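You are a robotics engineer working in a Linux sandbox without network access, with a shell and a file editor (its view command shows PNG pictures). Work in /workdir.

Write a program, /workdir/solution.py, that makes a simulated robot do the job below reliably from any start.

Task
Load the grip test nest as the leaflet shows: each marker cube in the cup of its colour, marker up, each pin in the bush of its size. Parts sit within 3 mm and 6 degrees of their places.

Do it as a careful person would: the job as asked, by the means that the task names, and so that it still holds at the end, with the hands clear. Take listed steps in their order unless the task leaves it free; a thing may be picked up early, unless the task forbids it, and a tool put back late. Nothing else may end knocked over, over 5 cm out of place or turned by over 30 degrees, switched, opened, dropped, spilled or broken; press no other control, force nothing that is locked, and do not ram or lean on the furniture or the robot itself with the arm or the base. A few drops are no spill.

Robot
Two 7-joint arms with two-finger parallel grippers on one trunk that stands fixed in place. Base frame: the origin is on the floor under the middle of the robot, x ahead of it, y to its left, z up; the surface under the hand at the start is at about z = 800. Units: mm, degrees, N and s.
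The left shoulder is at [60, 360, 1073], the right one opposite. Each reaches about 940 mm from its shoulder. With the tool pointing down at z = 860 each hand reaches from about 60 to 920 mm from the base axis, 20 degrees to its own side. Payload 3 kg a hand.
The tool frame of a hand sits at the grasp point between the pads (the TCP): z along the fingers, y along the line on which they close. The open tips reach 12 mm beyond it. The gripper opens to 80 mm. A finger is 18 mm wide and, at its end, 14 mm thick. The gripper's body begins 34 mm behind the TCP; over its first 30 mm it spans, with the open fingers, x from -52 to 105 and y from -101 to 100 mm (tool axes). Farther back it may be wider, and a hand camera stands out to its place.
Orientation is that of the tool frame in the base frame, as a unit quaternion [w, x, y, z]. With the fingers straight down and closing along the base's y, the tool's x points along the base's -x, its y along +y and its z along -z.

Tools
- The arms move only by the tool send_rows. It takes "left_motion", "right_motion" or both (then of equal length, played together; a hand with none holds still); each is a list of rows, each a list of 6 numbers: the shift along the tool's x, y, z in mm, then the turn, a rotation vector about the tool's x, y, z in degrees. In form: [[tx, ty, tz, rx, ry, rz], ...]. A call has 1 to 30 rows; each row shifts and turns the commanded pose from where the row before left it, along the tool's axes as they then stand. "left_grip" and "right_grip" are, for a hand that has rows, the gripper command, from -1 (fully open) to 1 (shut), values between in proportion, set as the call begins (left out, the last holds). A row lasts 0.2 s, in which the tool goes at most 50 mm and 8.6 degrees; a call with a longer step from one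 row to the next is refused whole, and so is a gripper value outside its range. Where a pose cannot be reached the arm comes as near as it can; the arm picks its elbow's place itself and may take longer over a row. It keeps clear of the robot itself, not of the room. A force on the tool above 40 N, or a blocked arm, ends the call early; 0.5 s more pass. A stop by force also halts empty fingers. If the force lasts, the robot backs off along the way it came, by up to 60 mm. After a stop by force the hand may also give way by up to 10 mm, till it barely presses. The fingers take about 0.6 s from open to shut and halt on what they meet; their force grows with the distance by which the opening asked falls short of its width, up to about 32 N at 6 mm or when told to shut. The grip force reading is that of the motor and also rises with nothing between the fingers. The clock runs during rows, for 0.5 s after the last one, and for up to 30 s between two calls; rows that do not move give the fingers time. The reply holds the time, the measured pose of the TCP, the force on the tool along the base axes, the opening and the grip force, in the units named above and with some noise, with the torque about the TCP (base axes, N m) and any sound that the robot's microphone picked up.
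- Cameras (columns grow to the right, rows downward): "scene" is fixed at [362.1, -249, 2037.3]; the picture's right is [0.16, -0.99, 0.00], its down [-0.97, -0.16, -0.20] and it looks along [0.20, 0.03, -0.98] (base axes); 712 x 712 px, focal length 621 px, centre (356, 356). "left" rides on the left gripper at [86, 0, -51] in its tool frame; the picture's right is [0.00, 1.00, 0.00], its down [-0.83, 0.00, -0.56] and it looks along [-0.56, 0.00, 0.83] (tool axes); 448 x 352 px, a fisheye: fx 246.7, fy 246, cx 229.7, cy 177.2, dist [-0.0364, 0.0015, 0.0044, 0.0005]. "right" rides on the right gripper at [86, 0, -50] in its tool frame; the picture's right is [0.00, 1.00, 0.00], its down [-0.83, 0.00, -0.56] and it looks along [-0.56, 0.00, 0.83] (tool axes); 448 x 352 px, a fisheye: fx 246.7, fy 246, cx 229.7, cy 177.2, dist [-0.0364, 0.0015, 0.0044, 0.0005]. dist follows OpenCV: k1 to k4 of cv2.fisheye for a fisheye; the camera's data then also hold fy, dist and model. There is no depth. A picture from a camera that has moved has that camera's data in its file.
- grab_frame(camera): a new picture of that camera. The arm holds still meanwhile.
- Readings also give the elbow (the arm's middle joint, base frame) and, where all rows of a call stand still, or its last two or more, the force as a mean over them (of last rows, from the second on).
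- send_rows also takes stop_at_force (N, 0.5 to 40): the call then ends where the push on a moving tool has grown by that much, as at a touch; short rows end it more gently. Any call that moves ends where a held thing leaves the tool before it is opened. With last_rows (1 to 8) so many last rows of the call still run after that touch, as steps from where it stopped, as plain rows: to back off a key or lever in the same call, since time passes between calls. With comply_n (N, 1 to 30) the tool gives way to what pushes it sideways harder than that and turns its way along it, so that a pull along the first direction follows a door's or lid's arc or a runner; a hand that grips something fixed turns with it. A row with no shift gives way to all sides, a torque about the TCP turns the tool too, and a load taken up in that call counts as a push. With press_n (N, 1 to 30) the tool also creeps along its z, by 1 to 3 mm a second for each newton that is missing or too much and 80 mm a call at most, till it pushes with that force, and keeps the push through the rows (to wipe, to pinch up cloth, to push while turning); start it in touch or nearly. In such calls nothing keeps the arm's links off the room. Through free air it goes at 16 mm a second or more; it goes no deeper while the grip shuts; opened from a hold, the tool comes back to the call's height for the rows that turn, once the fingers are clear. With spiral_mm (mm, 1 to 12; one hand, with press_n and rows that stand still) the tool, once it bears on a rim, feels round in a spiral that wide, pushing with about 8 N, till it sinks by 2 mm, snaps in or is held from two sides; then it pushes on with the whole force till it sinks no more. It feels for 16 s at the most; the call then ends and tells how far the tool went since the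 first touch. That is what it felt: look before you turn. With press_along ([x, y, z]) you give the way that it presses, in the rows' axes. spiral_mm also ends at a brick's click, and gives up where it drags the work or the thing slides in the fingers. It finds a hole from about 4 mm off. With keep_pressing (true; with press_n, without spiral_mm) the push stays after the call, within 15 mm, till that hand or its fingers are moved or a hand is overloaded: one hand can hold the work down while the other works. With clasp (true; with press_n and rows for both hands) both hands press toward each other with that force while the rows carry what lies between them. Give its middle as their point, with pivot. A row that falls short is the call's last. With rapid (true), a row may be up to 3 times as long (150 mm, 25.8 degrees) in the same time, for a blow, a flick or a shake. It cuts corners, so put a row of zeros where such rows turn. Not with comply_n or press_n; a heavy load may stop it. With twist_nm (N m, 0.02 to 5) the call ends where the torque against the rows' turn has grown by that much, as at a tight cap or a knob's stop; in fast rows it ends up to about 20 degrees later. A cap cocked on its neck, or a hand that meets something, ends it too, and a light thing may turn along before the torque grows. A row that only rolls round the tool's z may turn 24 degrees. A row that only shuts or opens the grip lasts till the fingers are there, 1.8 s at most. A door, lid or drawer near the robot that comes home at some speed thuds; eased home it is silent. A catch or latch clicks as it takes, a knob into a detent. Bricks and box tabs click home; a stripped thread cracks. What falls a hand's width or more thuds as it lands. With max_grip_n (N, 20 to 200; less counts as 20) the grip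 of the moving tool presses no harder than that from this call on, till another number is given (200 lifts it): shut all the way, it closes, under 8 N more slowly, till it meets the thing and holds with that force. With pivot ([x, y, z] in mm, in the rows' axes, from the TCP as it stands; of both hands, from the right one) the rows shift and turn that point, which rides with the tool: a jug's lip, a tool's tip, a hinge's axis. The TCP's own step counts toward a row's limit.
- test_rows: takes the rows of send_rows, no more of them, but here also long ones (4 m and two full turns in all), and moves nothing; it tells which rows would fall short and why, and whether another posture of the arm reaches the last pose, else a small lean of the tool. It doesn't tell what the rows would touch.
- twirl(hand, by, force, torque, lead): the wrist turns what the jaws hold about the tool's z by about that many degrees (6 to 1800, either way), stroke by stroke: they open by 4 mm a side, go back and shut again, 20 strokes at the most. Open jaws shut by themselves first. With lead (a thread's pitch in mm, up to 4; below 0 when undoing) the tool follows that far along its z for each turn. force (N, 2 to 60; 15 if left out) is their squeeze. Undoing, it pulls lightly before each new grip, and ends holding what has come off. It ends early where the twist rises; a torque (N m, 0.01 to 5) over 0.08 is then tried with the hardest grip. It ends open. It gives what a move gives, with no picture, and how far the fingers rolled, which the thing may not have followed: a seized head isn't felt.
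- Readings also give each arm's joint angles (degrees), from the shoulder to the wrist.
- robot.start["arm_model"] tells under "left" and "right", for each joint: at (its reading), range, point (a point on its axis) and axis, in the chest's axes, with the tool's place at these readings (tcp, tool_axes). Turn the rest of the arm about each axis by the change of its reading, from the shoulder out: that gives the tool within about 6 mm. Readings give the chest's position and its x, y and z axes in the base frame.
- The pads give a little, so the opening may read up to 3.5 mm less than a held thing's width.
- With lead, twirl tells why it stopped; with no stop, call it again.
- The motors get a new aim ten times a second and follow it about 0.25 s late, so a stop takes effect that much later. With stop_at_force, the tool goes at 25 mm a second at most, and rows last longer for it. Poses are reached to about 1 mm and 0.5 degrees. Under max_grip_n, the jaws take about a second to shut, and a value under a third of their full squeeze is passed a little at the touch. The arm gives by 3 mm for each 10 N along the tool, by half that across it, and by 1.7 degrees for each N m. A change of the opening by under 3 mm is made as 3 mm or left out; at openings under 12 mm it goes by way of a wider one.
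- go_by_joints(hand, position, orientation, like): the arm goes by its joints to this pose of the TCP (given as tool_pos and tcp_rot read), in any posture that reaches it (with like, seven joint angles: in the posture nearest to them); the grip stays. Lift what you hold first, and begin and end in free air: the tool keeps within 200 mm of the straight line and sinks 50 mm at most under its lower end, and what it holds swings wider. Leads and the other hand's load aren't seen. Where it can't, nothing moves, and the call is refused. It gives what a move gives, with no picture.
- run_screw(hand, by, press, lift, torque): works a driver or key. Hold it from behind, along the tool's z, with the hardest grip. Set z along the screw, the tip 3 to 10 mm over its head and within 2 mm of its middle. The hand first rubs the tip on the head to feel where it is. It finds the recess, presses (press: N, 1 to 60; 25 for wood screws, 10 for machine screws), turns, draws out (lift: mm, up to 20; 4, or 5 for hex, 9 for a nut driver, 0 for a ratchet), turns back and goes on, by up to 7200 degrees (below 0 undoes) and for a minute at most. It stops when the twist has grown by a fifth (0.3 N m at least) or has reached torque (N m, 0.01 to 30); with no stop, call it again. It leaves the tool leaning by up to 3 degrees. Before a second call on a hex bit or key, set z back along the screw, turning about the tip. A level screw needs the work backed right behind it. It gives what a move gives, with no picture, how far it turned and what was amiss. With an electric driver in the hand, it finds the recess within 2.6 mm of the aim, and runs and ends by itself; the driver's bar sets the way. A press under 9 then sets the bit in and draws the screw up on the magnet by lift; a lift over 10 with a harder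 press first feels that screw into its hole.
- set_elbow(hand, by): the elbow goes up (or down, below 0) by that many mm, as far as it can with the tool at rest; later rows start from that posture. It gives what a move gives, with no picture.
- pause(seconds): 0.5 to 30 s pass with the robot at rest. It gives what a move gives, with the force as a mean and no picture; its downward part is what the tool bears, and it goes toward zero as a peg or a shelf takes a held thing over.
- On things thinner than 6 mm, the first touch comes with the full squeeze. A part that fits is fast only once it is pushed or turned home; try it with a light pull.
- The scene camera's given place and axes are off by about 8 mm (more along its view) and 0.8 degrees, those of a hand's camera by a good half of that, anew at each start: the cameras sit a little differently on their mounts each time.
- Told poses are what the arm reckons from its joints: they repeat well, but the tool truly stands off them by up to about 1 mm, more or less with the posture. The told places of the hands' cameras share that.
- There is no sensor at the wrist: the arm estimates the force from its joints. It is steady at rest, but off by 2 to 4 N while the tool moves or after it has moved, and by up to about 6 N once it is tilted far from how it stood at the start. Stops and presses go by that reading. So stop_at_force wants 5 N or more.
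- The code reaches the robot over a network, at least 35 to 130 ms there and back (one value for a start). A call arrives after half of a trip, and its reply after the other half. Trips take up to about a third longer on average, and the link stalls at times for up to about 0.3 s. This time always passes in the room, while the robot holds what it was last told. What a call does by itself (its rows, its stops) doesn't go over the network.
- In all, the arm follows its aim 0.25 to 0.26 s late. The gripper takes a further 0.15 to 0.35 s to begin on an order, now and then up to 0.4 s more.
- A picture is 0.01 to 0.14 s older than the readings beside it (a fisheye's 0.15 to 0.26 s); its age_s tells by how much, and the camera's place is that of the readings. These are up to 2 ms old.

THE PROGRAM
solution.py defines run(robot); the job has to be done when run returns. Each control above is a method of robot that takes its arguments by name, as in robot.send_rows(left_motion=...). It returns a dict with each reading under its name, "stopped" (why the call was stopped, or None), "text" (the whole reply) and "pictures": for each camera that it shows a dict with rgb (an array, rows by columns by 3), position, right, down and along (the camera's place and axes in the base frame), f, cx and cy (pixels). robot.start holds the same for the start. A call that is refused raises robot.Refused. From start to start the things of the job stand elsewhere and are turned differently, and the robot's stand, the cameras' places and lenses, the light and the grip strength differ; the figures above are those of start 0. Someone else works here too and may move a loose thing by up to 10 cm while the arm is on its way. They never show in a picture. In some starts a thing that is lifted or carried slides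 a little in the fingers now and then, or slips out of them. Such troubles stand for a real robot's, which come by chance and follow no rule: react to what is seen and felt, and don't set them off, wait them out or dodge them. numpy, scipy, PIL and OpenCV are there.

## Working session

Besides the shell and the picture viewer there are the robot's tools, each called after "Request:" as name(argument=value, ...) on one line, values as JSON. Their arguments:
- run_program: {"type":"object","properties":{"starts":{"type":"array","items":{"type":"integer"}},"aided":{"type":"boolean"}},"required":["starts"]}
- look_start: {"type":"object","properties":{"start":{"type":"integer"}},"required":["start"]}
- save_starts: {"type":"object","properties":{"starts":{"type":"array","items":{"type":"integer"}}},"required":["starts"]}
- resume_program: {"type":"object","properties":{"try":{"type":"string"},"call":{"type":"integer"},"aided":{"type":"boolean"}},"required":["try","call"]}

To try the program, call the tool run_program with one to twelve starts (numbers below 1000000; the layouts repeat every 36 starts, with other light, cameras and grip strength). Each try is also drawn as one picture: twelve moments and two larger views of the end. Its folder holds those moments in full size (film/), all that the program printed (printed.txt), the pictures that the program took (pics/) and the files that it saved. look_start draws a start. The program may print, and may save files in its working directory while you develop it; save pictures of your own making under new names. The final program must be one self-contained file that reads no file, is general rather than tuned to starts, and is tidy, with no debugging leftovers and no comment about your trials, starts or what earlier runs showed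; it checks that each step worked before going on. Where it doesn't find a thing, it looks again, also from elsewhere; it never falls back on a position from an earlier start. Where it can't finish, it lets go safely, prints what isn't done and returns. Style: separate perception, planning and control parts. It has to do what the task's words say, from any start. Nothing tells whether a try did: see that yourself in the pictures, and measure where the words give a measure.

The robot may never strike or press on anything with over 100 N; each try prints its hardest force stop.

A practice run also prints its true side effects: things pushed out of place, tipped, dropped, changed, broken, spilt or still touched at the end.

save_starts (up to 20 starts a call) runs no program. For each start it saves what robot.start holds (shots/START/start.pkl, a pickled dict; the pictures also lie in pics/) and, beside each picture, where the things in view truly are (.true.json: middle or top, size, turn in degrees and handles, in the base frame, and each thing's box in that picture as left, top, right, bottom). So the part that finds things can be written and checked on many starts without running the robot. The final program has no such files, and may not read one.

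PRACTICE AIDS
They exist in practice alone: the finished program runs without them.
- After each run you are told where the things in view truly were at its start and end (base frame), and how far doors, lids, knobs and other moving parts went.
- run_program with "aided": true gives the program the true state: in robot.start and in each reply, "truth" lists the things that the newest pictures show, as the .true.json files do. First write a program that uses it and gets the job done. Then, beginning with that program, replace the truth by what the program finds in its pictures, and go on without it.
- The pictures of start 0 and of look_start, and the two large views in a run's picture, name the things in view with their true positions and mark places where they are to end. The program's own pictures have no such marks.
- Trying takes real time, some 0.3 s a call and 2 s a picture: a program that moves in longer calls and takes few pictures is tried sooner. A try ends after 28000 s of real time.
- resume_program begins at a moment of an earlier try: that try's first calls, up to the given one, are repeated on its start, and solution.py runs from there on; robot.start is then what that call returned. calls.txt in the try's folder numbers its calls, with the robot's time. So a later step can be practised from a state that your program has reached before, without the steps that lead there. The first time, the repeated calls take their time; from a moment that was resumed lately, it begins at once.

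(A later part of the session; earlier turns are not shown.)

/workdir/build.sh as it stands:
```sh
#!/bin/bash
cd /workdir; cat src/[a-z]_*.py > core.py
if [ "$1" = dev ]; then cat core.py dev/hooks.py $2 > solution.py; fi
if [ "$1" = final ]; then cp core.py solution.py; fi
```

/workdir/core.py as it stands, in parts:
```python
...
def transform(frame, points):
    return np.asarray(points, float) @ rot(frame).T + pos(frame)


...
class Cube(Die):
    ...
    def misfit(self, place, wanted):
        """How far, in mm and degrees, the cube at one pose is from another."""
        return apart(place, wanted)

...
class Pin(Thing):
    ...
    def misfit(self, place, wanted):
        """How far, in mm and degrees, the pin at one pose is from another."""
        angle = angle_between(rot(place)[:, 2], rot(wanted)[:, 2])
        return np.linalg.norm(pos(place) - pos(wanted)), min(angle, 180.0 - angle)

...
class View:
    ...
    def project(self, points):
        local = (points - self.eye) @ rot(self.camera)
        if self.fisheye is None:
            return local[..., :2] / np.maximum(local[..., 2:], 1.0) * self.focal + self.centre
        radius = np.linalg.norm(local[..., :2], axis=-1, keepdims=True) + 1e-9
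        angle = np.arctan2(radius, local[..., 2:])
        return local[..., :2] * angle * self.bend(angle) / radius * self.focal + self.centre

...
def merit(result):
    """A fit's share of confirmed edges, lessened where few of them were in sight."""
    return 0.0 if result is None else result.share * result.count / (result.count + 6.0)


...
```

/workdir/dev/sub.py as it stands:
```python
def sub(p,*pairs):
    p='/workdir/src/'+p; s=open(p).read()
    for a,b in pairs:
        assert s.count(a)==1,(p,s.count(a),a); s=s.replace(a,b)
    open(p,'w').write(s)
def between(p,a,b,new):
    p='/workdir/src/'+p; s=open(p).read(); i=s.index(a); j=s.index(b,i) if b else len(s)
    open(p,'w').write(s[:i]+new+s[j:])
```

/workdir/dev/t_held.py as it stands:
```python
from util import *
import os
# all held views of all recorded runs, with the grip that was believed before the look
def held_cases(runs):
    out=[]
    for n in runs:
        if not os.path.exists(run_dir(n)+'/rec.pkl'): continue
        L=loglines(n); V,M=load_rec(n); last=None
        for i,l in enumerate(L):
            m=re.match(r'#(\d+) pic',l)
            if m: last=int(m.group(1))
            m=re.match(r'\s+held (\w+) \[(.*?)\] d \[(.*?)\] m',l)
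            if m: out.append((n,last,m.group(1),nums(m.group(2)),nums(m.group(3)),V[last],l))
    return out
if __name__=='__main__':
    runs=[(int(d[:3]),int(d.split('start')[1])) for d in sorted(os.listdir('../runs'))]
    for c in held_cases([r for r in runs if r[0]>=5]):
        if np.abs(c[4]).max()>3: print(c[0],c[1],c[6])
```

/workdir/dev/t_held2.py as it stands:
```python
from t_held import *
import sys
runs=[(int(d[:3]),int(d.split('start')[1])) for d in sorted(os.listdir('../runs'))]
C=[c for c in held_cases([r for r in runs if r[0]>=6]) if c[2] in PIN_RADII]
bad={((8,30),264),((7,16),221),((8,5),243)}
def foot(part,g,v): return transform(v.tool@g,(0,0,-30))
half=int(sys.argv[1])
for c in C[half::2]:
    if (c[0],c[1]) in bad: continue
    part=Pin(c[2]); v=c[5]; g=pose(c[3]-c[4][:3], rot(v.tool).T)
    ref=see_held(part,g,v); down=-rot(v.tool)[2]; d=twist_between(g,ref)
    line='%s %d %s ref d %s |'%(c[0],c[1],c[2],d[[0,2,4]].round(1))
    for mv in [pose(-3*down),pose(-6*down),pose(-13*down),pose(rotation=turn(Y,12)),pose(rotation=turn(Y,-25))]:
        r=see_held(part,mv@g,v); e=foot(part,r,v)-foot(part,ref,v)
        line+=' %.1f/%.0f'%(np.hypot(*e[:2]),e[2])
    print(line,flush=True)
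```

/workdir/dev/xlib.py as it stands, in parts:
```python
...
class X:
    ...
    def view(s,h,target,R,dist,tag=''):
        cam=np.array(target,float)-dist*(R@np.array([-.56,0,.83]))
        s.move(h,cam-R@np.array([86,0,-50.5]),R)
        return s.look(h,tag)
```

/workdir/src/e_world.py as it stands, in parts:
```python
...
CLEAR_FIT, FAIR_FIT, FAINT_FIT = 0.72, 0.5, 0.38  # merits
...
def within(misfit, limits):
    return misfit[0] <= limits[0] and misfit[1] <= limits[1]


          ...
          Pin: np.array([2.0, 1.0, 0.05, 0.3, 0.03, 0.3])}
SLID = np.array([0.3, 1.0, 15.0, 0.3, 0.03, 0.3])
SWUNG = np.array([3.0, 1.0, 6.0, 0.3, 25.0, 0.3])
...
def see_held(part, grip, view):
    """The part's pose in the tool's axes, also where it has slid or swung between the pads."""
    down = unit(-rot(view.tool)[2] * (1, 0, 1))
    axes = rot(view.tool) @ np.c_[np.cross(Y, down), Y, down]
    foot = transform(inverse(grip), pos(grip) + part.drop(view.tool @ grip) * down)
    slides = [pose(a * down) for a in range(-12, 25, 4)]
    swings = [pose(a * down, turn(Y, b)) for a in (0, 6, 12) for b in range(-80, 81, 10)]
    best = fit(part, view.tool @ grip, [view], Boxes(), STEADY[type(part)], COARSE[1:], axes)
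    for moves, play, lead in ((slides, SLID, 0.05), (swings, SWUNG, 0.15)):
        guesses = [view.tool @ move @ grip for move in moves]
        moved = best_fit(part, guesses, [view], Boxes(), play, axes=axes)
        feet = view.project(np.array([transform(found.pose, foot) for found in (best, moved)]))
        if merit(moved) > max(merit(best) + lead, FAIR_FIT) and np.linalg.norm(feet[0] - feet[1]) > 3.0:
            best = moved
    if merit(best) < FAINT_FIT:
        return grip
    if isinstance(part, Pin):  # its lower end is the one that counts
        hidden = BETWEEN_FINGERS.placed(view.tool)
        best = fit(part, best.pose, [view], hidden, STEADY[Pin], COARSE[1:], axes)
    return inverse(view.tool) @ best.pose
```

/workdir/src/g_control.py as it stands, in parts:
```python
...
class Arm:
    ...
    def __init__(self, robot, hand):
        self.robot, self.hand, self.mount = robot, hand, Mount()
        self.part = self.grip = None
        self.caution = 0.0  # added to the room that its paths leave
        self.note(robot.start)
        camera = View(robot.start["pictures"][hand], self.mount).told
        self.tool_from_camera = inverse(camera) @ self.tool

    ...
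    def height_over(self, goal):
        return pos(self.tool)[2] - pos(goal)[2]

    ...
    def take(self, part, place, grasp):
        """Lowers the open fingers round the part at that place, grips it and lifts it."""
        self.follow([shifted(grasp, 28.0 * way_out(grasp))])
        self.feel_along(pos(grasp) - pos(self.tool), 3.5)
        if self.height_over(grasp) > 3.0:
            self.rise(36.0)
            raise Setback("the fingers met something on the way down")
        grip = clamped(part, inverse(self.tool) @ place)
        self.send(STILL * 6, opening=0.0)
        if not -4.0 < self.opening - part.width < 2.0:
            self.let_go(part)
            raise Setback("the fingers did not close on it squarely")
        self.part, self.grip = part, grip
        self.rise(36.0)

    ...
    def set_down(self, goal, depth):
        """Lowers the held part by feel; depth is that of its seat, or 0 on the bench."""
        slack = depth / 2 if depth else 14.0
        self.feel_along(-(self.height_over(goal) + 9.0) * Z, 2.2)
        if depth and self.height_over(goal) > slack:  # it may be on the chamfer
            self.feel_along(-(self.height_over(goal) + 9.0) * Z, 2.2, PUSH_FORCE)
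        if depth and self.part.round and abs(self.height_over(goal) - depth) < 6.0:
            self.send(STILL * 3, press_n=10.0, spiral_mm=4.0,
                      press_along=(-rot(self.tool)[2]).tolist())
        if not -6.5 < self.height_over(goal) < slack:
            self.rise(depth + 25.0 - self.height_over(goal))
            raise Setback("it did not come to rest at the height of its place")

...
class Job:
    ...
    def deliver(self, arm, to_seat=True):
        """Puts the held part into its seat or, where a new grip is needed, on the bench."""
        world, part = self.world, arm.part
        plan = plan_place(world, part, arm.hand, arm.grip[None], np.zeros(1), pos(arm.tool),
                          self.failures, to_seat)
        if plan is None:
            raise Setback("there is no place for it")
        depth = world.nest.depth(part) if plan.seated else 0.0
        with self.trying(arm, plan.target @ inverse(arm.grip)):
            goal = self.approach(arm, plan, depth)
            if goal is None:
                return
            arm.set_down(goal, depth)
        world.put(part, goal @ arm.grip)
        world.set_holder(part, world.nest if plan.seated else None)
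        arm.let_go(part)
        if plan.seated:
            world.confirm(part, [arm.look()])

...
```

```bash
cd /workdir/dev && cat > t1.py <<'E'
from sub import *
sub('e_world.py',('SLID = np.array([0.3, 1.0, 15.0','SLID = np.array([1.0, 1.0, 15.0'),
('''        feet = view.project(np.array([transform(found.pose, foot) for found in (best, moved)]))
        if merit(moved) > max(merit(best) + lead, FAIR_FIT) and np.linalg.norm(feet[0] - feet[1]) > 3.0:
            best = moved
''','''        feet = view.project(np.array([transform(at, foot) for at in (view.tool @ grip, moved.pose)]))
        if (merit(moved) > max(merit(best) + lead, FAINT_FIT) and np.linalg.norm(feet[0] - feet[1]) > 3.5
                and not within(part.misfit(moved.pose, best.pose), (2.5, 5.0))):
            best = moved
'''),('(slides, SLID, 0.05)','(slides, SLID, 0.08)'))
E
python t1.py; cd ..; ./build.sh dev; cd dev; (python t_held2.py 0 > /tmp/h0 &  python t_held2.py 1 > /tmp/h1; wait); sort /tmp/h0 /tmp/h1 -k4,4 | cut -d' ' -f1-4,7- | sed 's/  */ /g' | paste - - | cut -c1-200
```

```text
(6, 0) 242 brass [-0.9 0. -0. ] | 2.7/3 1.8/2 1.9/2 1.0/-0 2.6/3	(6, 0) 260 brass [-0.4 -0. 0. ] | 0.4/0 0.3/0 0.2/0 0.3/0 0.2/0
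(6, 0) 263 brass [0.9 0. 0. ] | 0.3/0 0.2/0 0.3/0 0.9/1 0.9/1	(7, 16) 267 brass [ 0.2 -0. 0. ] | 2.4/3 1.1/1 0.7/1 1.3/-0 12.4/-14
(7, 16) 286 brass [-0. -0. 0.] | 0.1/0 0.0/0 0.0/0 0.1/-0 0.1/-0	(7, 16) 289 brass [ 0.3 -0. 0. ] | 0.2/0 0.2/0 0.2/0 0.7/-1 0.1/0
(7, 30) 295 brass [-2.5 0. -0. ] | 2.8/3 1.1/1 1.1/1 0.4/-0 0.4/-0	(7, 30) 313 brass [ 0.6 -0.1 0. ] | 0.9/1 0.9/1 1.0/1 1.7/1 1.7/1
(7, 30) 316 brass [ 0.8 -0.2 0. ] | 1.0/1 0.9/1 1.4/1 3.9/2 1.8/1	(7, 31) 332 brass [ 0.3 -0. -0. ] | 0.3/-0 1.0/1 0.9/1 0.5/0 0.5/0
(7, 31) 350 brass [ 0.6 -0. 0. ] | 0.2/0 0.3/0 0.1/0 0.0/-1 0.6/1	(7, 31) 353 brass [ 1.1 -0. 0. ] | 0.6/1 0.6/1 0.6/1 0.2/-1 0.9/1
(7, 5) 262 brass [-0.1 -0. 0. ] | 0.2/3 1.6/2 1.8/2 2.3/1 19.2/-18	(7, 5) 280 brass [-1.1 -0. 0. ] | 2.5/3 0.8/1 0.4/0 0.7/1 0.7/1
(7, 5) 282 brass [ 0.8 -0. -0. ] | 0.1/-0 0.0/-0 0.1/-0 0.0/0 0.0/0	(8, 30) 314 brass [-0.4 0. 0. ] | 0.6/-1 0.6/-1 0.6/-1 0.8/-1 0.7/-1
(8, 30) 331 brass [ 1.1 -0.3 0. ] | 0.2/0 0.1/0 0.5/0 0.6/0 0.6/0	(8, 30) 334 brass [ 0.1 -0. 0. ] | 0.2/0 0.5/0 0.5/0 0.7/0 0.7/0
(8, 30) 336 brass [ 0.5 -0.1 0. ] | 0.3/0 0.3/0 0.7/1 3.1/1 0.8/1	(8, 5) 269 brass [ 0.3 -0. 0. ] | 2.7/3 2.4/3 2.5/3 2.4/1 7.5/-7
(8, 5) 285 brass [ 0.2 -0. 0. ] | 0.8/1 1.1/1 1.2/1 1.1/1 0.9/1	(8, 5) 288 brass [ 0.1 -0. 0. ] | 0.9/1 1.1/1 0.7/1 0.9/1 0.9/1
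(8, 5) 290 brass [ 0.7 -0. 0. ] | 0.8/1 0.9/1 0.9/1 0.8/1 0.8/1	(6, 0) 160 copper [ 0.6 -0. -0. ] | 1.6/2 1.5/2 1.6/2 2.3/1 1.7/2
(6, 0) 178 copper [-1. -0. 0.] | 1.1/3 0.9/1 0.9/1 2.6/1 0.8/1	(6, 0) 181 copper [ 1. -0.1 0. ] | 0.7/1 0.6/1 0.7/1 0.7/1 0.7/1
(7, 16) 158 copper [ 0.9 -0. 0. ] | 2.3/3 1.8/2 1.8/2 2.5/1 2.3/4	(7, 16) 176 copper [0. 0. 0.] | 0.6/-0 0.6/-0 0.2/-0 0.2/-0 0.2/-0
(7, 16) 179 copper [ 0.4 -0.1 0. ] | 0.4/-0 0.2/0 0.2/0 0.7/0 0.9/0	(7, 31) 267 copper [0.2 0.4 0. ] | 1.1/3 1.1/6 1.1/3 11.1/3 0.3/3
(7, 31) 283 copper [ 0.5 -0. -0. ] | 0.5/1 0.7/1 0.6/1 2.5/1 0.6/1	(7, 31) 286 copper [ 1. 0. -0.] | 0.1/0 0.1/0 0.1/0 0.6/1 0.6/1
(7, 5) 158 copper [ 1.8 -0.7 0. ] | 2.4/-1 2.4/-1 2.3/-1 1.3/-1 2.3/-1	(7, 5) 161 copper [ 0.8 -0.3 -0. ] | 0.9/-0 0.8/-0 1.0/-0 0.1/0 0.1/0
(8, 30) 195 copper [ 0.9 -0. 0. ] | 0.3/0 0.3/0 0.1/0 0.1/0 0.1/0	(8, 30) 211 copper [ 0.6 -0.2 0. ] | 1.5/-1 1.5/-1 1.5/-1 3.2/-2 2.4/-2
(8, 30) 214 copper [ 0.1 -0. 0. ] | 1.3/-1 1.3/-1 1.3/-1 4.0/-2 3.5/-2	(8, 30) 217 copper [-0.1 0. 0. ] | 1.2/-1 1.1/-1 1.2/-1 3.0/-2 3.2/-2
(8, 30) 220 copper [-0. 0. 0.] | 1.4/-1 1.4/-1 1.4/-1 3.9/-2 3.4/-2	(8, 30) 222 copper [ 0.4 -0.1 0. ] | 1.7/-1 1.6/-1 1.6/-1 3.9/-2 4.1/-2
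(8, 5) 177 copper [ 1. -0.6 -0. ] | 2.3/1 2.4/1 2.1/1 2.4/1 2.4/1	(8, 5) 179 copper [ 0.6 -0.4 -0. ] | 2.7/1 2.3/1 2.4/1 5.7/-2 5.6/-2
(6, 0) 201 steel [-0.5 -0. 0. ] | 2.6/3 2.2/2 2.5/3 0.4/-2 3.9/5	(6, 0) 219 steel [-1.4 -0. -0. ] | 2.8/3 0.5/1 0.5/1 10.1/10 1.1/1
(6, 0) 222 steel [0.8 0. 0. ] | 0.3/0 0.2/0 0.3/0 8.9/1 0.3/-1	(7, 16) 214 steel [ 1.8 -0. 0. ] | 2.5/3 1.1/1 0.7/1 7.3/8 3.5/4
(7, 16) 224 steel [ 0.4 -0. 0. ] | 0.2/0 0.2/0 0.2/0 1.9/-3 0.7/1	(7, 16) 242 steel [ 0. -0. 0.] | 1.0/1 0.1/0 1.8/2 1.0/1 1.1/1
(7, 16) 245 steel [-0.7 0. -0. ] | 9.2/-4 0.2/-0 0.3/-0 9.1/7 2.0/2	(7, 30) 253 steel [-1.9 0. -0. ] | 2.9/3 1.7/2 0.1/-0 0.1/0 0.3/-0
(7, 30) 271 steel [ 0.5 -0.1 0. ] | 3.9/3 2.3/2 2.2/2 5.0/3 20.5/-16	(7, 30) 274 steel [ 0.8 -0.2 0. ] | 1.9/-2 2.5/2 2.5/2 4.3/2 2.5/2
(7, 31) 308 steel [ 1. -0.6 -0. ] | 0.4/0 1.4/-1 1.4/-1 1.7/-1 1.6/-1	(7, 31) 311 steel [-0.1 0. 0. ] | 0.1/0 6.2/6 0.1/0 10.8/1 20.6/5
(8, 30) 240 steel [-0.9 0. 0. ] | 2.9/3 0.1/0 0.2/0 1.8/2 0.6/1	(8, 30) 256 steel [ 1. -0.2 0. ] | 4.8/-4 4.8/-4 2.1/-2 8.8/6 20.0/-14
(8, 30) 259 steel [-0.1 0. -0. ] | 3.8/3 0.6/0 3.4/-3 12.8/9 0.9/1	(8, 30) 261 steel [ 0.6 -0.1 0. ] | 0.7/1 0.6/1 0.7/1 0.8/1 3.4/-9
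(8, 30) 288 steel [-0.4 0.1 -0. ] | 4.9/-4 4.7/-4 4.0/-3 9.6/6 17.0/-12	(8, 30) 291 steel [-0. -0. -0.] | 3.9/3 3.8/-3 1.3/-1 12.2/8 2.3/-2
(8, 30) 293 steel [ 0.4 -0.1 0. ] | 0.6/0 0.6/0 0.6/0 8.6/-3 0.8/1	(8, 5) 216 steel [ 1.5 -0. 0. ] | 2.8/3 2.1/2 2.2/2 3.1/3 3.0/3
(8, 5) 232 steel [-0.2 -0. 0. ] | 2.7/3 0.6/1 0.7/1 0.7/1 1.4/2	(8, 5) 235 steel [ 0.2 -0. 0. ] | 0.9/1 0.9/1 1.0/1 0.9/1 0.9/1
(8, 5) 237 steel [ 0.6 -0. 0. ] | 1.0/1 1.1/1 1.3/1 0.9/1 1.0/1	(8, 5) 246 steel [-0.1 0. -0. ] | 6.9/-8 7.0/-9 0.5/-1 1.4/-2 1.4/-2
(8, 5) 248 steel [ 0.7 -0. 0. ] | 2.3/3 0.2/0 0.3/0 0.9/1 1.4/2	
```

```bash
cd /workdir/dev && cat > t1.py <<'E'
from sub import *
sub('g_control.py',
('''        self.caution = 0.0  # added to the room that its paths leave
''','''        self.caution = 0.0  # added to the room that its paths leave
        self.misses = 0  # how often the part has failed to go down in its present grip
'''),
('self.part, self.grip = part, grip\n','self.part, self.grip, self.misses = part, grip, 0\n'),
('if depth and self.part.round and abs(self.height_over(goal) - depth) < 6.0:','if depth and self.part.round and -3.0 < self.height_over(goal) - depth < 5.0:  # on the rim'),
('''        if not -6.5 < self.height_over(goal) < slack:
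''','''        if not -6.5 < self.height_over(goal) < slack:
            self.misses += 1
'''),
('self.failures, to_seat)','self.failures, to_seat and arm.misses < 2)'))
E
python t1.py; cd ..; ./build.sh dev
```

```text
(no output)
```

Request:
run_program(starts=[101,102,103,104,105,106])

```text
start 101: the program ran to its end; ended at 504 s after 305 calls; force stops 0; side effects: none; picture: runs/009_start101/film.png
truly, at the start (base frame, mm): grip test nest middle [739.0, -289.0, 827.0], turned -116.0 degrees; blue marker cube middle [807.0, -795.0, 819.0], turned -93.0 degrees; green marker cube middle [635.0, 3.0, 827.0], turned -63.0 degrees; orange marker cube middle [693.0, 33.0, 827.0], turned -63.0 degrees; red marker cube middle [605.0, 62.0, 827.0], turned -64.0 degrees; yellow marker cube middle [663.0, 92.0, 827.0], turned -64.0 degrees; copper pin middle [825.0, 203.0, 836.0], turned -109.0 degrees; steel pin middle [839.0, 243.0, 836.0], turned -109.0 degrees; brass pin middle [852.0, 283.0, 836.0], turned -109.0 degrees; chequered calibration board middle [655.0, 235.0, 807.0], turned -86.0 degrees; parts scale tare button middle [614.0, 385.0, 819.0], slid to -0.0 (shut 0.0, open 2.0); parts scale middle [700.0, 440.0, 809.0], turned -90.0 degrees; blank sheet middle [742.0, -328.0, 800.0], its own corners [[593.0, -223.0, 800.0], [593.0, -433.0, 800.0], [890.0, -433.0, 800.0], [890.0, -223.0, 800.0]], 100% lying open; cube rack middle [664.0, 18.0, 811.0], turned -63.0 degrees; pin block middle [839.0, 243.0, 815.0], turned -109.0 degrees
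truly, at the end (base frame, mm): grip test nest middle [740.0, -288.0, 827.0], turned -116.0 degrees; blue marker cube middle [716.0, -276.0, 861.0], turned -70.0 degrees; green marker cube middle [688.0, -195.0, 831.0], turned -101.0 degrees; orange marker cube middle [636.0, -305.0, 831.0], turned -146.0 degrees; red marker cube middle [746.0, -358.0, 845.0], turned -116.0 degrees; yellow marker cube middle [797.0, -248.0, 845.0], turned -86.0 degrees; copper pin middle [858.0, -277.0, 838.0], turned -177.0 degrees; steel pin middle [832.0, -332.0, 838.0], turned -101.0 degrees; brass pin middle [806.0, -386.0, 838.0], turned -176.0 degrees
truly, parts that move: parts scale tare button slides from 0 (shut) to 2 (open) mm: -0 at the start, -0 to -0 on the way, -0 at the end; console power switch turns from -12 (shut) to 12 (open) degrees: 12 at the start, 12 to 12 on the way, 12 at the end; clear button slides from 0 (shut) to 3 (open) mm: -0 at the start, -0 to -0 on the way, -0 at the end; calibrate button slides from 0 (shut) to 3 (open) mm: -0 at the start, -0 to -0 on the way, -0 at the end; red stop button slides from 0 (shut) to 8 (open) mm: 0 at the start, 0 to 0 on the way, 0 at the end; scan button slides from 0 (shut) to 3 (open) mm: -0 at the start, -0 to -0 on the way, -0 at the end; camera dial turns from -45 (shut) to 45 (open) degrees: -45 at the start, -45 to -45 on the way, -45 at the end
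steel: it slipped out of the fingers
brass: it slipped out of the fingers
All parts are in the nest.

start 102: the program ran to its end; ended at 546 s after 330 calls; force stops 0; side effects: none; picture: runs/009_start102/film.png
truly, at the start (base frame, mm): grip test nest middle [778.0, -338.0, 827.0], turned -105.0 degrees; blue marker cube middle [857.0, -795.0, 819.0], turned -93.0 degrees; green marker cube middle [692.0, 11.0, 827.0], turned -97.0 degrees; orange marker cube middle [757.0, 3.0, 827.0], turned -97.0 degrees; red marker cube middle [700.0, 77.0, 827.0], turned -98.0 degrees; yellow marker cube middle [765.0, 69.0, 827.0], turned -98.0 degrees; copper pin middle [828.0, 221.0, 836.0], turned -104.0 degrees; steel pin middle [838.0, 262.0, 836.0], turned -104.0 degrees; brass pin middle [848.0, 303.0, 836.0], turned -104.0 degrees; blank sheet middle [792.0, -328.0, 800.0], its own corners [[643.0, -223.0, 800.0], [643.0, -433.0, 800.0], [940.0, -433.0, 800.0], [940.0, -223.0, 800.0]], 100% lying open; chequered calibration board middle [705.0, 235.0, 807.0], turned -86.0 degrees; parts scale tare button middle [664.0, 385.0, 819.0], slid to -0.0 (shut 0.0, open 2.0); cube rack middle [724.0, 7.0, 811.0], turned -97.0 degrees
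truly, at the end (base frame, mm): grip test nest middle [778.0, -338.0, 827.0], turned -105.0 degrees; blue marker cube middle [754.0, -332.0, 861.0], turned -60.0 degrees; green marker cube middle [710.0, -257.0, 831.0], turned -90.0 degrees; orange marker cube middle [679.0, -374.0, 831.0], turned -135.0 degrees; red marker cube middle [796.0, -406.0, 845.0], turned -105.0 degrees; yellow marker cube middle [828.0, -289.0, 845.0], turned -75.0 degrees; copper pin middle [893.0, -307.0, 838.0], turned -68.0 degrees; steel pin middle [877.0, -365.0, 838.0], turned 165.0 degrees; brass pin middle [861.0, -423.0, 838.0], turned 180.0 degrees
truly, parts that move: parts scale tare button slides from 0 (shut) to 2 (open) mm: -0 at the start, -0 to -0 on the way, -0 at the end; console power switch turns from -12 (shut) to 12 (open) degrees: 12 at the start, 12 to 12 on the way, 12 at the end; clear button slides from 0 (shut) to 3 (open) mm: -0 at the start, -0 to -0 on the way, -0 at the end; scan button slides from 0 (shut) to 3 (open) mm: -0 at the start, -0 to -0 on the way, -0 at the end; red stop button slides from 0 (shut) to 8 (open) mm: 0 at the start, 0 to 0 on the way, 0 at the end; calibrate button slides from 0 (shut) to 3 (open) mm: -0 at the start, -0 to -0 on the way, -0 at the end
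copper: it slipped out of the fingers
All parts are in the nest.

start 103: the program ran to its end; ended at 386 s after 236 calls; force stops 0; side effects: none; picture: runs/009_start103/film.png
truly, at the start (base frame, mm): grip test nest middle [655.0, -428.0, 827.0], turned -90.0 degrees; blue marker cube middle [757.0, -895.0, 819.0], turned -93.0 degrees; green marker cube middle [522.0, -92.0, 827.0], turned -124.0 degrees; orange marker cube middle [577.0, -128.0, 827.0], turned -124.0 degrees; red marker cube middle [559.0, -37.0, 827.0], turned -125.0 degrees; yellow marker cube middle [614.0, -73.0, 827.0], turned -125.0 degrees; copper pin middle [760.0, 121.0, 836.0], turned -92.0 degrees; steel pin middle [762.0, 163.0, 836.0], turned -92.0 degrees; brass pin middle [763.0, 205.0, 836.0], turned -92.0 degrees; chequered calibration board middle [605.0, 135.0, 807.0], turned -86.0 degrees; parts scale tare button middle [564.0, 285.0, 819.0], slid to -0.0 (shut 0.0, open 2.0); cube rack middle [550.0, -110.0, 811.0], turned -124.0 degrees; pin block middle [762.0, 163.0, 815.0], turned -92.0 degrees; parts scale middle [650.0, 340.0, 809.0], turned -90.0 degrees; blank sheet middle [692.0, -428.0, 800.0], its own corners [[543.0, -323.0, 800.0], [543.0, -533.0, 800.0], [840.0, -533.0, 800.0], [840.0, -323.0, 800.0]], 100% lying open; sponge middle [840.0, 350.0, 816.0]
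truly, at the end (base frame, mm): grip test nest middle [655.0, -428.0, 827.0], turned -90.0 degrees; blue marker cube middle [629.0, -427.0, 861.0], turned -45.0 degrees; green marker cube middle [569.0, -366.0, 831.0], turned -75.0 degrees; orange marker cube middle [569.0, -488.0, 831.0], turned -120.0 degrees; red marker cube middle [690.0, -488.0, 845.0], turned -90.0 degrees; yellow marker cube middle [690.0, -366.0, 845.0], turned -60.0 degrees; copper pin middle [758.0, -367.0, 838.0], turned -135.0 degrees; steel pin middle [757.0, -427.0, 838.0], turned 134.0 degrees; brass pin middle [757.0, -488.0, 838.0], turned 179.0 degrees
truly, parts that move: parts scale tare button slides from 0 (shut) to 2 (open) mm: -0 at the start, -0 to -0 on the way, -0 at the end; console power switch turns from -12 (shut) to 12 (open) degrees: 12 at the start, 12 to 12 on the way, 12 at the end; clear button slides from 0 (shut) to 3 (open) mm: -0 at the start, -0 to -0 on the way, -0 at the end; calibrate button slides from 0 (shut) to 3 (open) mm: -0 at the start, -0 to -0 on the way, -0 at the end; scan button slides from 0 (shut) to 3 (open) mm: -0 at the start, -0 to -0 on the way, -0 at the end; red stop button slides from 0 (shut) to 8 (open) mm: 0 at the start, 0 to 0 on the way, 0 at the end
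orange: it did not come to rest at the height of its place
All parts are in the nest.

start 104: the program ran to its end; ended at 565 s after 360 calls; force stops 1, the hardest at 47 N; side effects: none; picture: runs/009_start104/film.png
truly, at the start (base frame, mm): grip test nest middle [601.0, -349.0, 827.0], turned -101.0 degrees; blue marker cube middle [707.0, -845.0, 819.0], turned -93.0 degrees; green marker cube middle [557.0, -77.0, 827.0], turned -72.0 degrees; orange marker cube middle [619.0, -56.0, 827.0], turned -72.0 degrees; red marker cube middle [536.0, -14.0, 827.0], turned -73.0 degrees; yellow marker cube middle [599.0, 7.0, 827.0], turned -73.0 degrees; copper pin middle [784.0, 118.0, 836.0], turned -85.0 degrees; steel pin middle [780.0, 160.0, 836.0], turned -85.0 degrees; brass pin middle [777.0, 201.0, 836.0], turned -85.0 degrees; chequered calibration board middle [555.0, 185.0, 807.0], turned -86.0 degrees; blank sheet middle [642.0, -378.0, 800.0], its own corners [[493.0, -273.0, 800.0], [493.0, -483.0, 800.0], [790.0, -483.0, 800.0], [790.0, -273.0, 800.0]], 100% lying open; parts scale tare button middle [514.0, 335.0, 819.0], slid to -0.0 (shut 0.0, open 2.0); cube rack middle [588.0, -66.0, 811.0], turned -72.0 degrees; pin block middle [780.0, 160.0, 815.0], turned -85.0 degrees; parts scale middle [600.0, 390.0, 809.0], turned -90.0 degrees; nest leaflet middle [955.0, -435.0, 933.0], turned -90.0 degrees
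truly, at the end (base frame, mm): grip test nest middle [602.0, -359.0, 827.0], turned -92.0 degrees; blue marker cube middle [577.0, -358.0, 861.0], turned -47.0 degrees; green marker cube middle [517.0, -295.0, 831.0], turned -77.0 degrees; orange marker cube middle [514.0, -417.0, 831.0], turned -122.0 degrees; red marker cube middle [635.0, -420.0, 845.0], turned -92.0 degrees; yellow marker cube middle [639.0, -299.0, 845.0], turned -62.0 degrees; copper pin middle [707.0, -302.0, 838.0], turned 58.0 degrees; steel pin middle [705.0, -362.0, 838.0], turned -122.0 degrees; brass pin middle [703.0, -422.0, 838.0], turned -13.0 degrees
truly, parts that move: parts scale tare button slides from 0 (shut) to 2 (open) mm: -0 at the start, -0 to -0 on the way, -0 at the end; red stop button slides from 0 (shut) to 8 (open) mm: 0 at the start, 0 to 0 on the way, 0 at the end; console power switch turns from -12 (shut) to 12 (open) degrees: 12 at the start, 12 to 12 on the way, 12 at the end; clear button slides from 0 (shut) to 3 (open) mm: -0 at the start, -0 to -0 on the way, -0 at the end; calibrate button slides from 0 (shut) to 3 (open) mm: -0 at the start, -0 to -0 on the way, -0 at the end; scan button slides from 0 (shut) to 3 (open) mm: -0 at the start, -0 to -0 on the way, -0 at the end; camera dial turns from -45 (shut) to 45 (open) degrees: -45 at the start, -45 to -45 on the way, -45 at the end
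steel: the left arm fell short of its aim
steel: stopped in row 2 (left hand): the force on the tool passed its limit at 47 N (the readings are from after the stop); the commanded pose is now the measured one
steel: the left arm fell short of its aim
steel: the left arm fell short of its aim
steel: the left arm fell short of its aim
steel: the left arm fell short of its aim
steel: the left arm fell short of its aim
steel: the left arm fell short of its aim
steel: it did not come to rest at the height of its place
steel: it did not come to rest at the height of its place
brass: the way is out of the right arm's reach
All parts are in the nest.

start 105: the program ran to its end; ended at 429 s after 251 calls; force stops 0; side effects: none; picture: runs/009_start105/film.png
truly, at the start (base frame, mm): grip test nest middle [651.0, -298.0, 827.0], turned -73.0 degrees; blue marker cube middle [707.0, -745.0, 819.0], turned -93.0 degrees; green marker cube middle [663.0, -33.0, 827.0], turned -91.0 degrees; orange marker cube middle [729.0, -34.0, 827.0], turned -91.0 degrees; red marker cube middle [664.0, 33.0, 827.0], turned -92.0 degrees; yellow marker cube middle [730.0, 32.0, 827.0], turned -92.0 degrees; copper pin middle [765.0, 237.0, 836.0], turned -57.0 degrees; steel pin middle [742.0, 273.0, 836.0], turned -57.0 degrees; brass pin middle [719.0, 308.0, 836.0], turned -57.0 degrees; blank sheet middle [642.0, -278.0, 800.0], its own corners [[493.0, -173.0, 800.0], [493.0, -383.0, 800.0], [790.0, -383.0, 800.0], [790.0, -173.0, 800.0]], 100% lying open; chequered calibration board middle [555.0, 285.0, 807.0], turned -86.0 degrees; pin block middle [742.0, 273.0, 815.0], turned -57.0 degrees; cube rack middle [696.0, -34.0, 811.0], turned -91.0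 degrees; parts scale tare button middle [514.0, 435.0, 819.0], slid to -0.0 (shut 0.0, open 2.0); red stop button middle [885.0, 195.0, 870.0], slid to 0.0 (shut 0.0, open 8.0); drop area sheet middle [637.0, -551.0, 800.0], its own corners [[488.0, -446.0, 800.0], [488.0, -656.0, 800.0], [785.0, -656.0, 800.0], [785.0, -446.0, 800.0]], 100% lying open
truly, at the end (base frame, mm): grip test nest middle [658.0, -306.0, 827.0], turned -68.0 degrees; blue marker cube middle [633.0, -315.0, 861.0], turned -23.0 degrees; green marker cube middle [555.0, -281.0, 831.0], turned -53.0 degrees; orange marker cube middle [599.0, -395.0, 831.0], turned -98.0 degrees; red marker cube middle [712.0, -350.0, 845.0], turned -69.0 degrees; yellow marker cube middle [668.0, -236.0, 845.0], turned -38.0 degrees; copper pin middle [731.0, -212.0, 838.0], turned -58.0 degrees; steel pin middle [753.0, -268.0, 838.0], turned -129.0 degrees; brass pin middle [775.0, -324.0, 838.0], turned -113.0 degrees; parts scale tare button middle [514.0, 435.0, 819.0], slid to -0.0 (shut 0.0, open 2.0); parts scale middle [600.0, 490.0, 809.0], turned -90.0 degrees
truly, parts that move: parts scale tare button slides from 0 (shut) to 2 (open) mm: -0 at the start, -0 to -0 on the way, -0 at the end; red stop button slides from 0 (shut) to 8 (open) mm: 0 at the start, 0 to 0 on the way, 0 at the end; scan button slides from 0 (shut) to 3 (open) mm: -0 at the start, -0 to -0 on the way, -0 at the end; calibrate button slides from 0 (shut) to 3 (open) mm: -0 at the start, -0 to -0 on the way, -0 at the end; console power switch turns from -12 (shut) to 12 (open) degrees: 12 at the start, 12 to 12 on the way, 12 at the end; clear button slides from 0 (shut) to 3 (open) mm: -0 at the start, -0 to -0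 on the way, -0 at the end; camera dial turns from -45 (shut) to 45 (open) degrees: -45 at the start, -45 to -45 on the way, -45 at the end
All parts are in the nest.

start 106: the program ran to its end; ended at 601 s after 364 calls; force stops 0; side effects: none; picture: runs/009_start106/film.png
truly, at the start (base frame, mm): grip test nest middle [587.0, -438.0, 827.0], turned -112.0 degrees; blue marker cube middle [707.0, -895.0, 819.0], turned -93.0 degrees; green marker cube middle [680.0, -147.0, 827.0], turned -69.0 degrees; orange marker cube middle [742.0, -123.0, 827.0], turned -69.0 degrees; red marker cube middle [657.0, -85.0, 827.0], turned -70.0 degrees; yellow marker cube middle [719.0, -62.0, 827.0], turned -70.0 degrees; copper pin middle [680.0, 123.0, 836.0], turned -79.0 degrees; steel pin middle [672.0, 165.0, 836.0], turned -79.0 degrees; brass pin middle [664.0, 206.0, 836.0], turned -79.0 degrees; chequered calibration board middle [555.0, 135.0, 807.0], turned -86.0 degrees; parts scale tare button middle [514.0, 285.0, 819.0], slid to -0.0 (shut 0.0, open 2.0); pin block middle [672.0, 165.0, 815.0], turned -79.0 degrees; parts scale middle [600.0, 340.0, 809.0], turned -90.0 degrees; blank sheet middle [642.0, -428.0, 800.0], its own corners [[494.0, -323.0, 800.0], [494.0, -533.0, 800.0], [790.0, -533.0, 800.0], [790.0, -323.0, 800.0]], 100% lying open; cube rack middle [711.0, -135.0, 811.0], turned -69.0 degrees; red stop button middle [885.0, 45.0, 870.0], slid to 0.0 (shut 0.0, open 8.0)
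truly, at the end (base frame, mm): grip test nest middle [588.0, -438.0, 827.0], turned -112.0 degrees; blue marker cube middle [564.0, -428.0, 861.0], turned -67.0 degrees; green marker cube middle [529.0, -349.0, 831.0], turned -97.0 degrees; orange marker cube middle [485.0, -463.0, 831.0], turned -142.0 degrees; red marker cube middle [597.0, -508.0, 845.0], turned -111.0 degrees; yellow marker cube middle [643.0, -393.0, 845.0], turned -81.0 degrees; copper pin middle [705.0, -419.0, 838.0], turned -94.0 degrees; steel pin middle [683.0, -475.0, 838.0], turned -55.0 degrees; brass pin middle [661.0, -532.0, 838.0], turned -138.0 degrees
truly, parts that move: parts scale tare button slides from 0 (shut) to 2 (open) mm: -0 at the start, -0 to -0 on the way, -0 at the end; red stop button slides from 0 (shut) to 8 (open) mm: 0 at the start, 0 to 0 on the way, 0 at the end; console power switch turns from -12 (shut) to 12 (open) degrees: 12 at the start, 12 to 12 on the way, 12 at the end; calibrate button slides from 0 (shut) to 3 (open) mm: -0 at the start, -0 to -0 on the way, -0 at the end; scan button slides from 0 (shut) to 3 (open) mm: -0 at the start, -0 to -0 on the way, -0 at the end; clear button slides from 0 (shut) to 3 (open) mm: -0 at the start, -0 to -0 on the way, -0 at the end; camera dial turns from -45 (shut) to 45 (open) degrees: -45 at the start, -45 to -45 on the way, -45 at the end; clamp wheel turns from 0 (shut) to 360 (open) degrees: 350 at the start, 350 to 350 on the way, 350 at the end
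blue: it slipped out of the fingers
blue: it slipped out of the fingers
orange: it slipped out of the fingers
copper: it slipped out of the fingers
steel: it slipped out of the fingers
All parts are in the nest.
```

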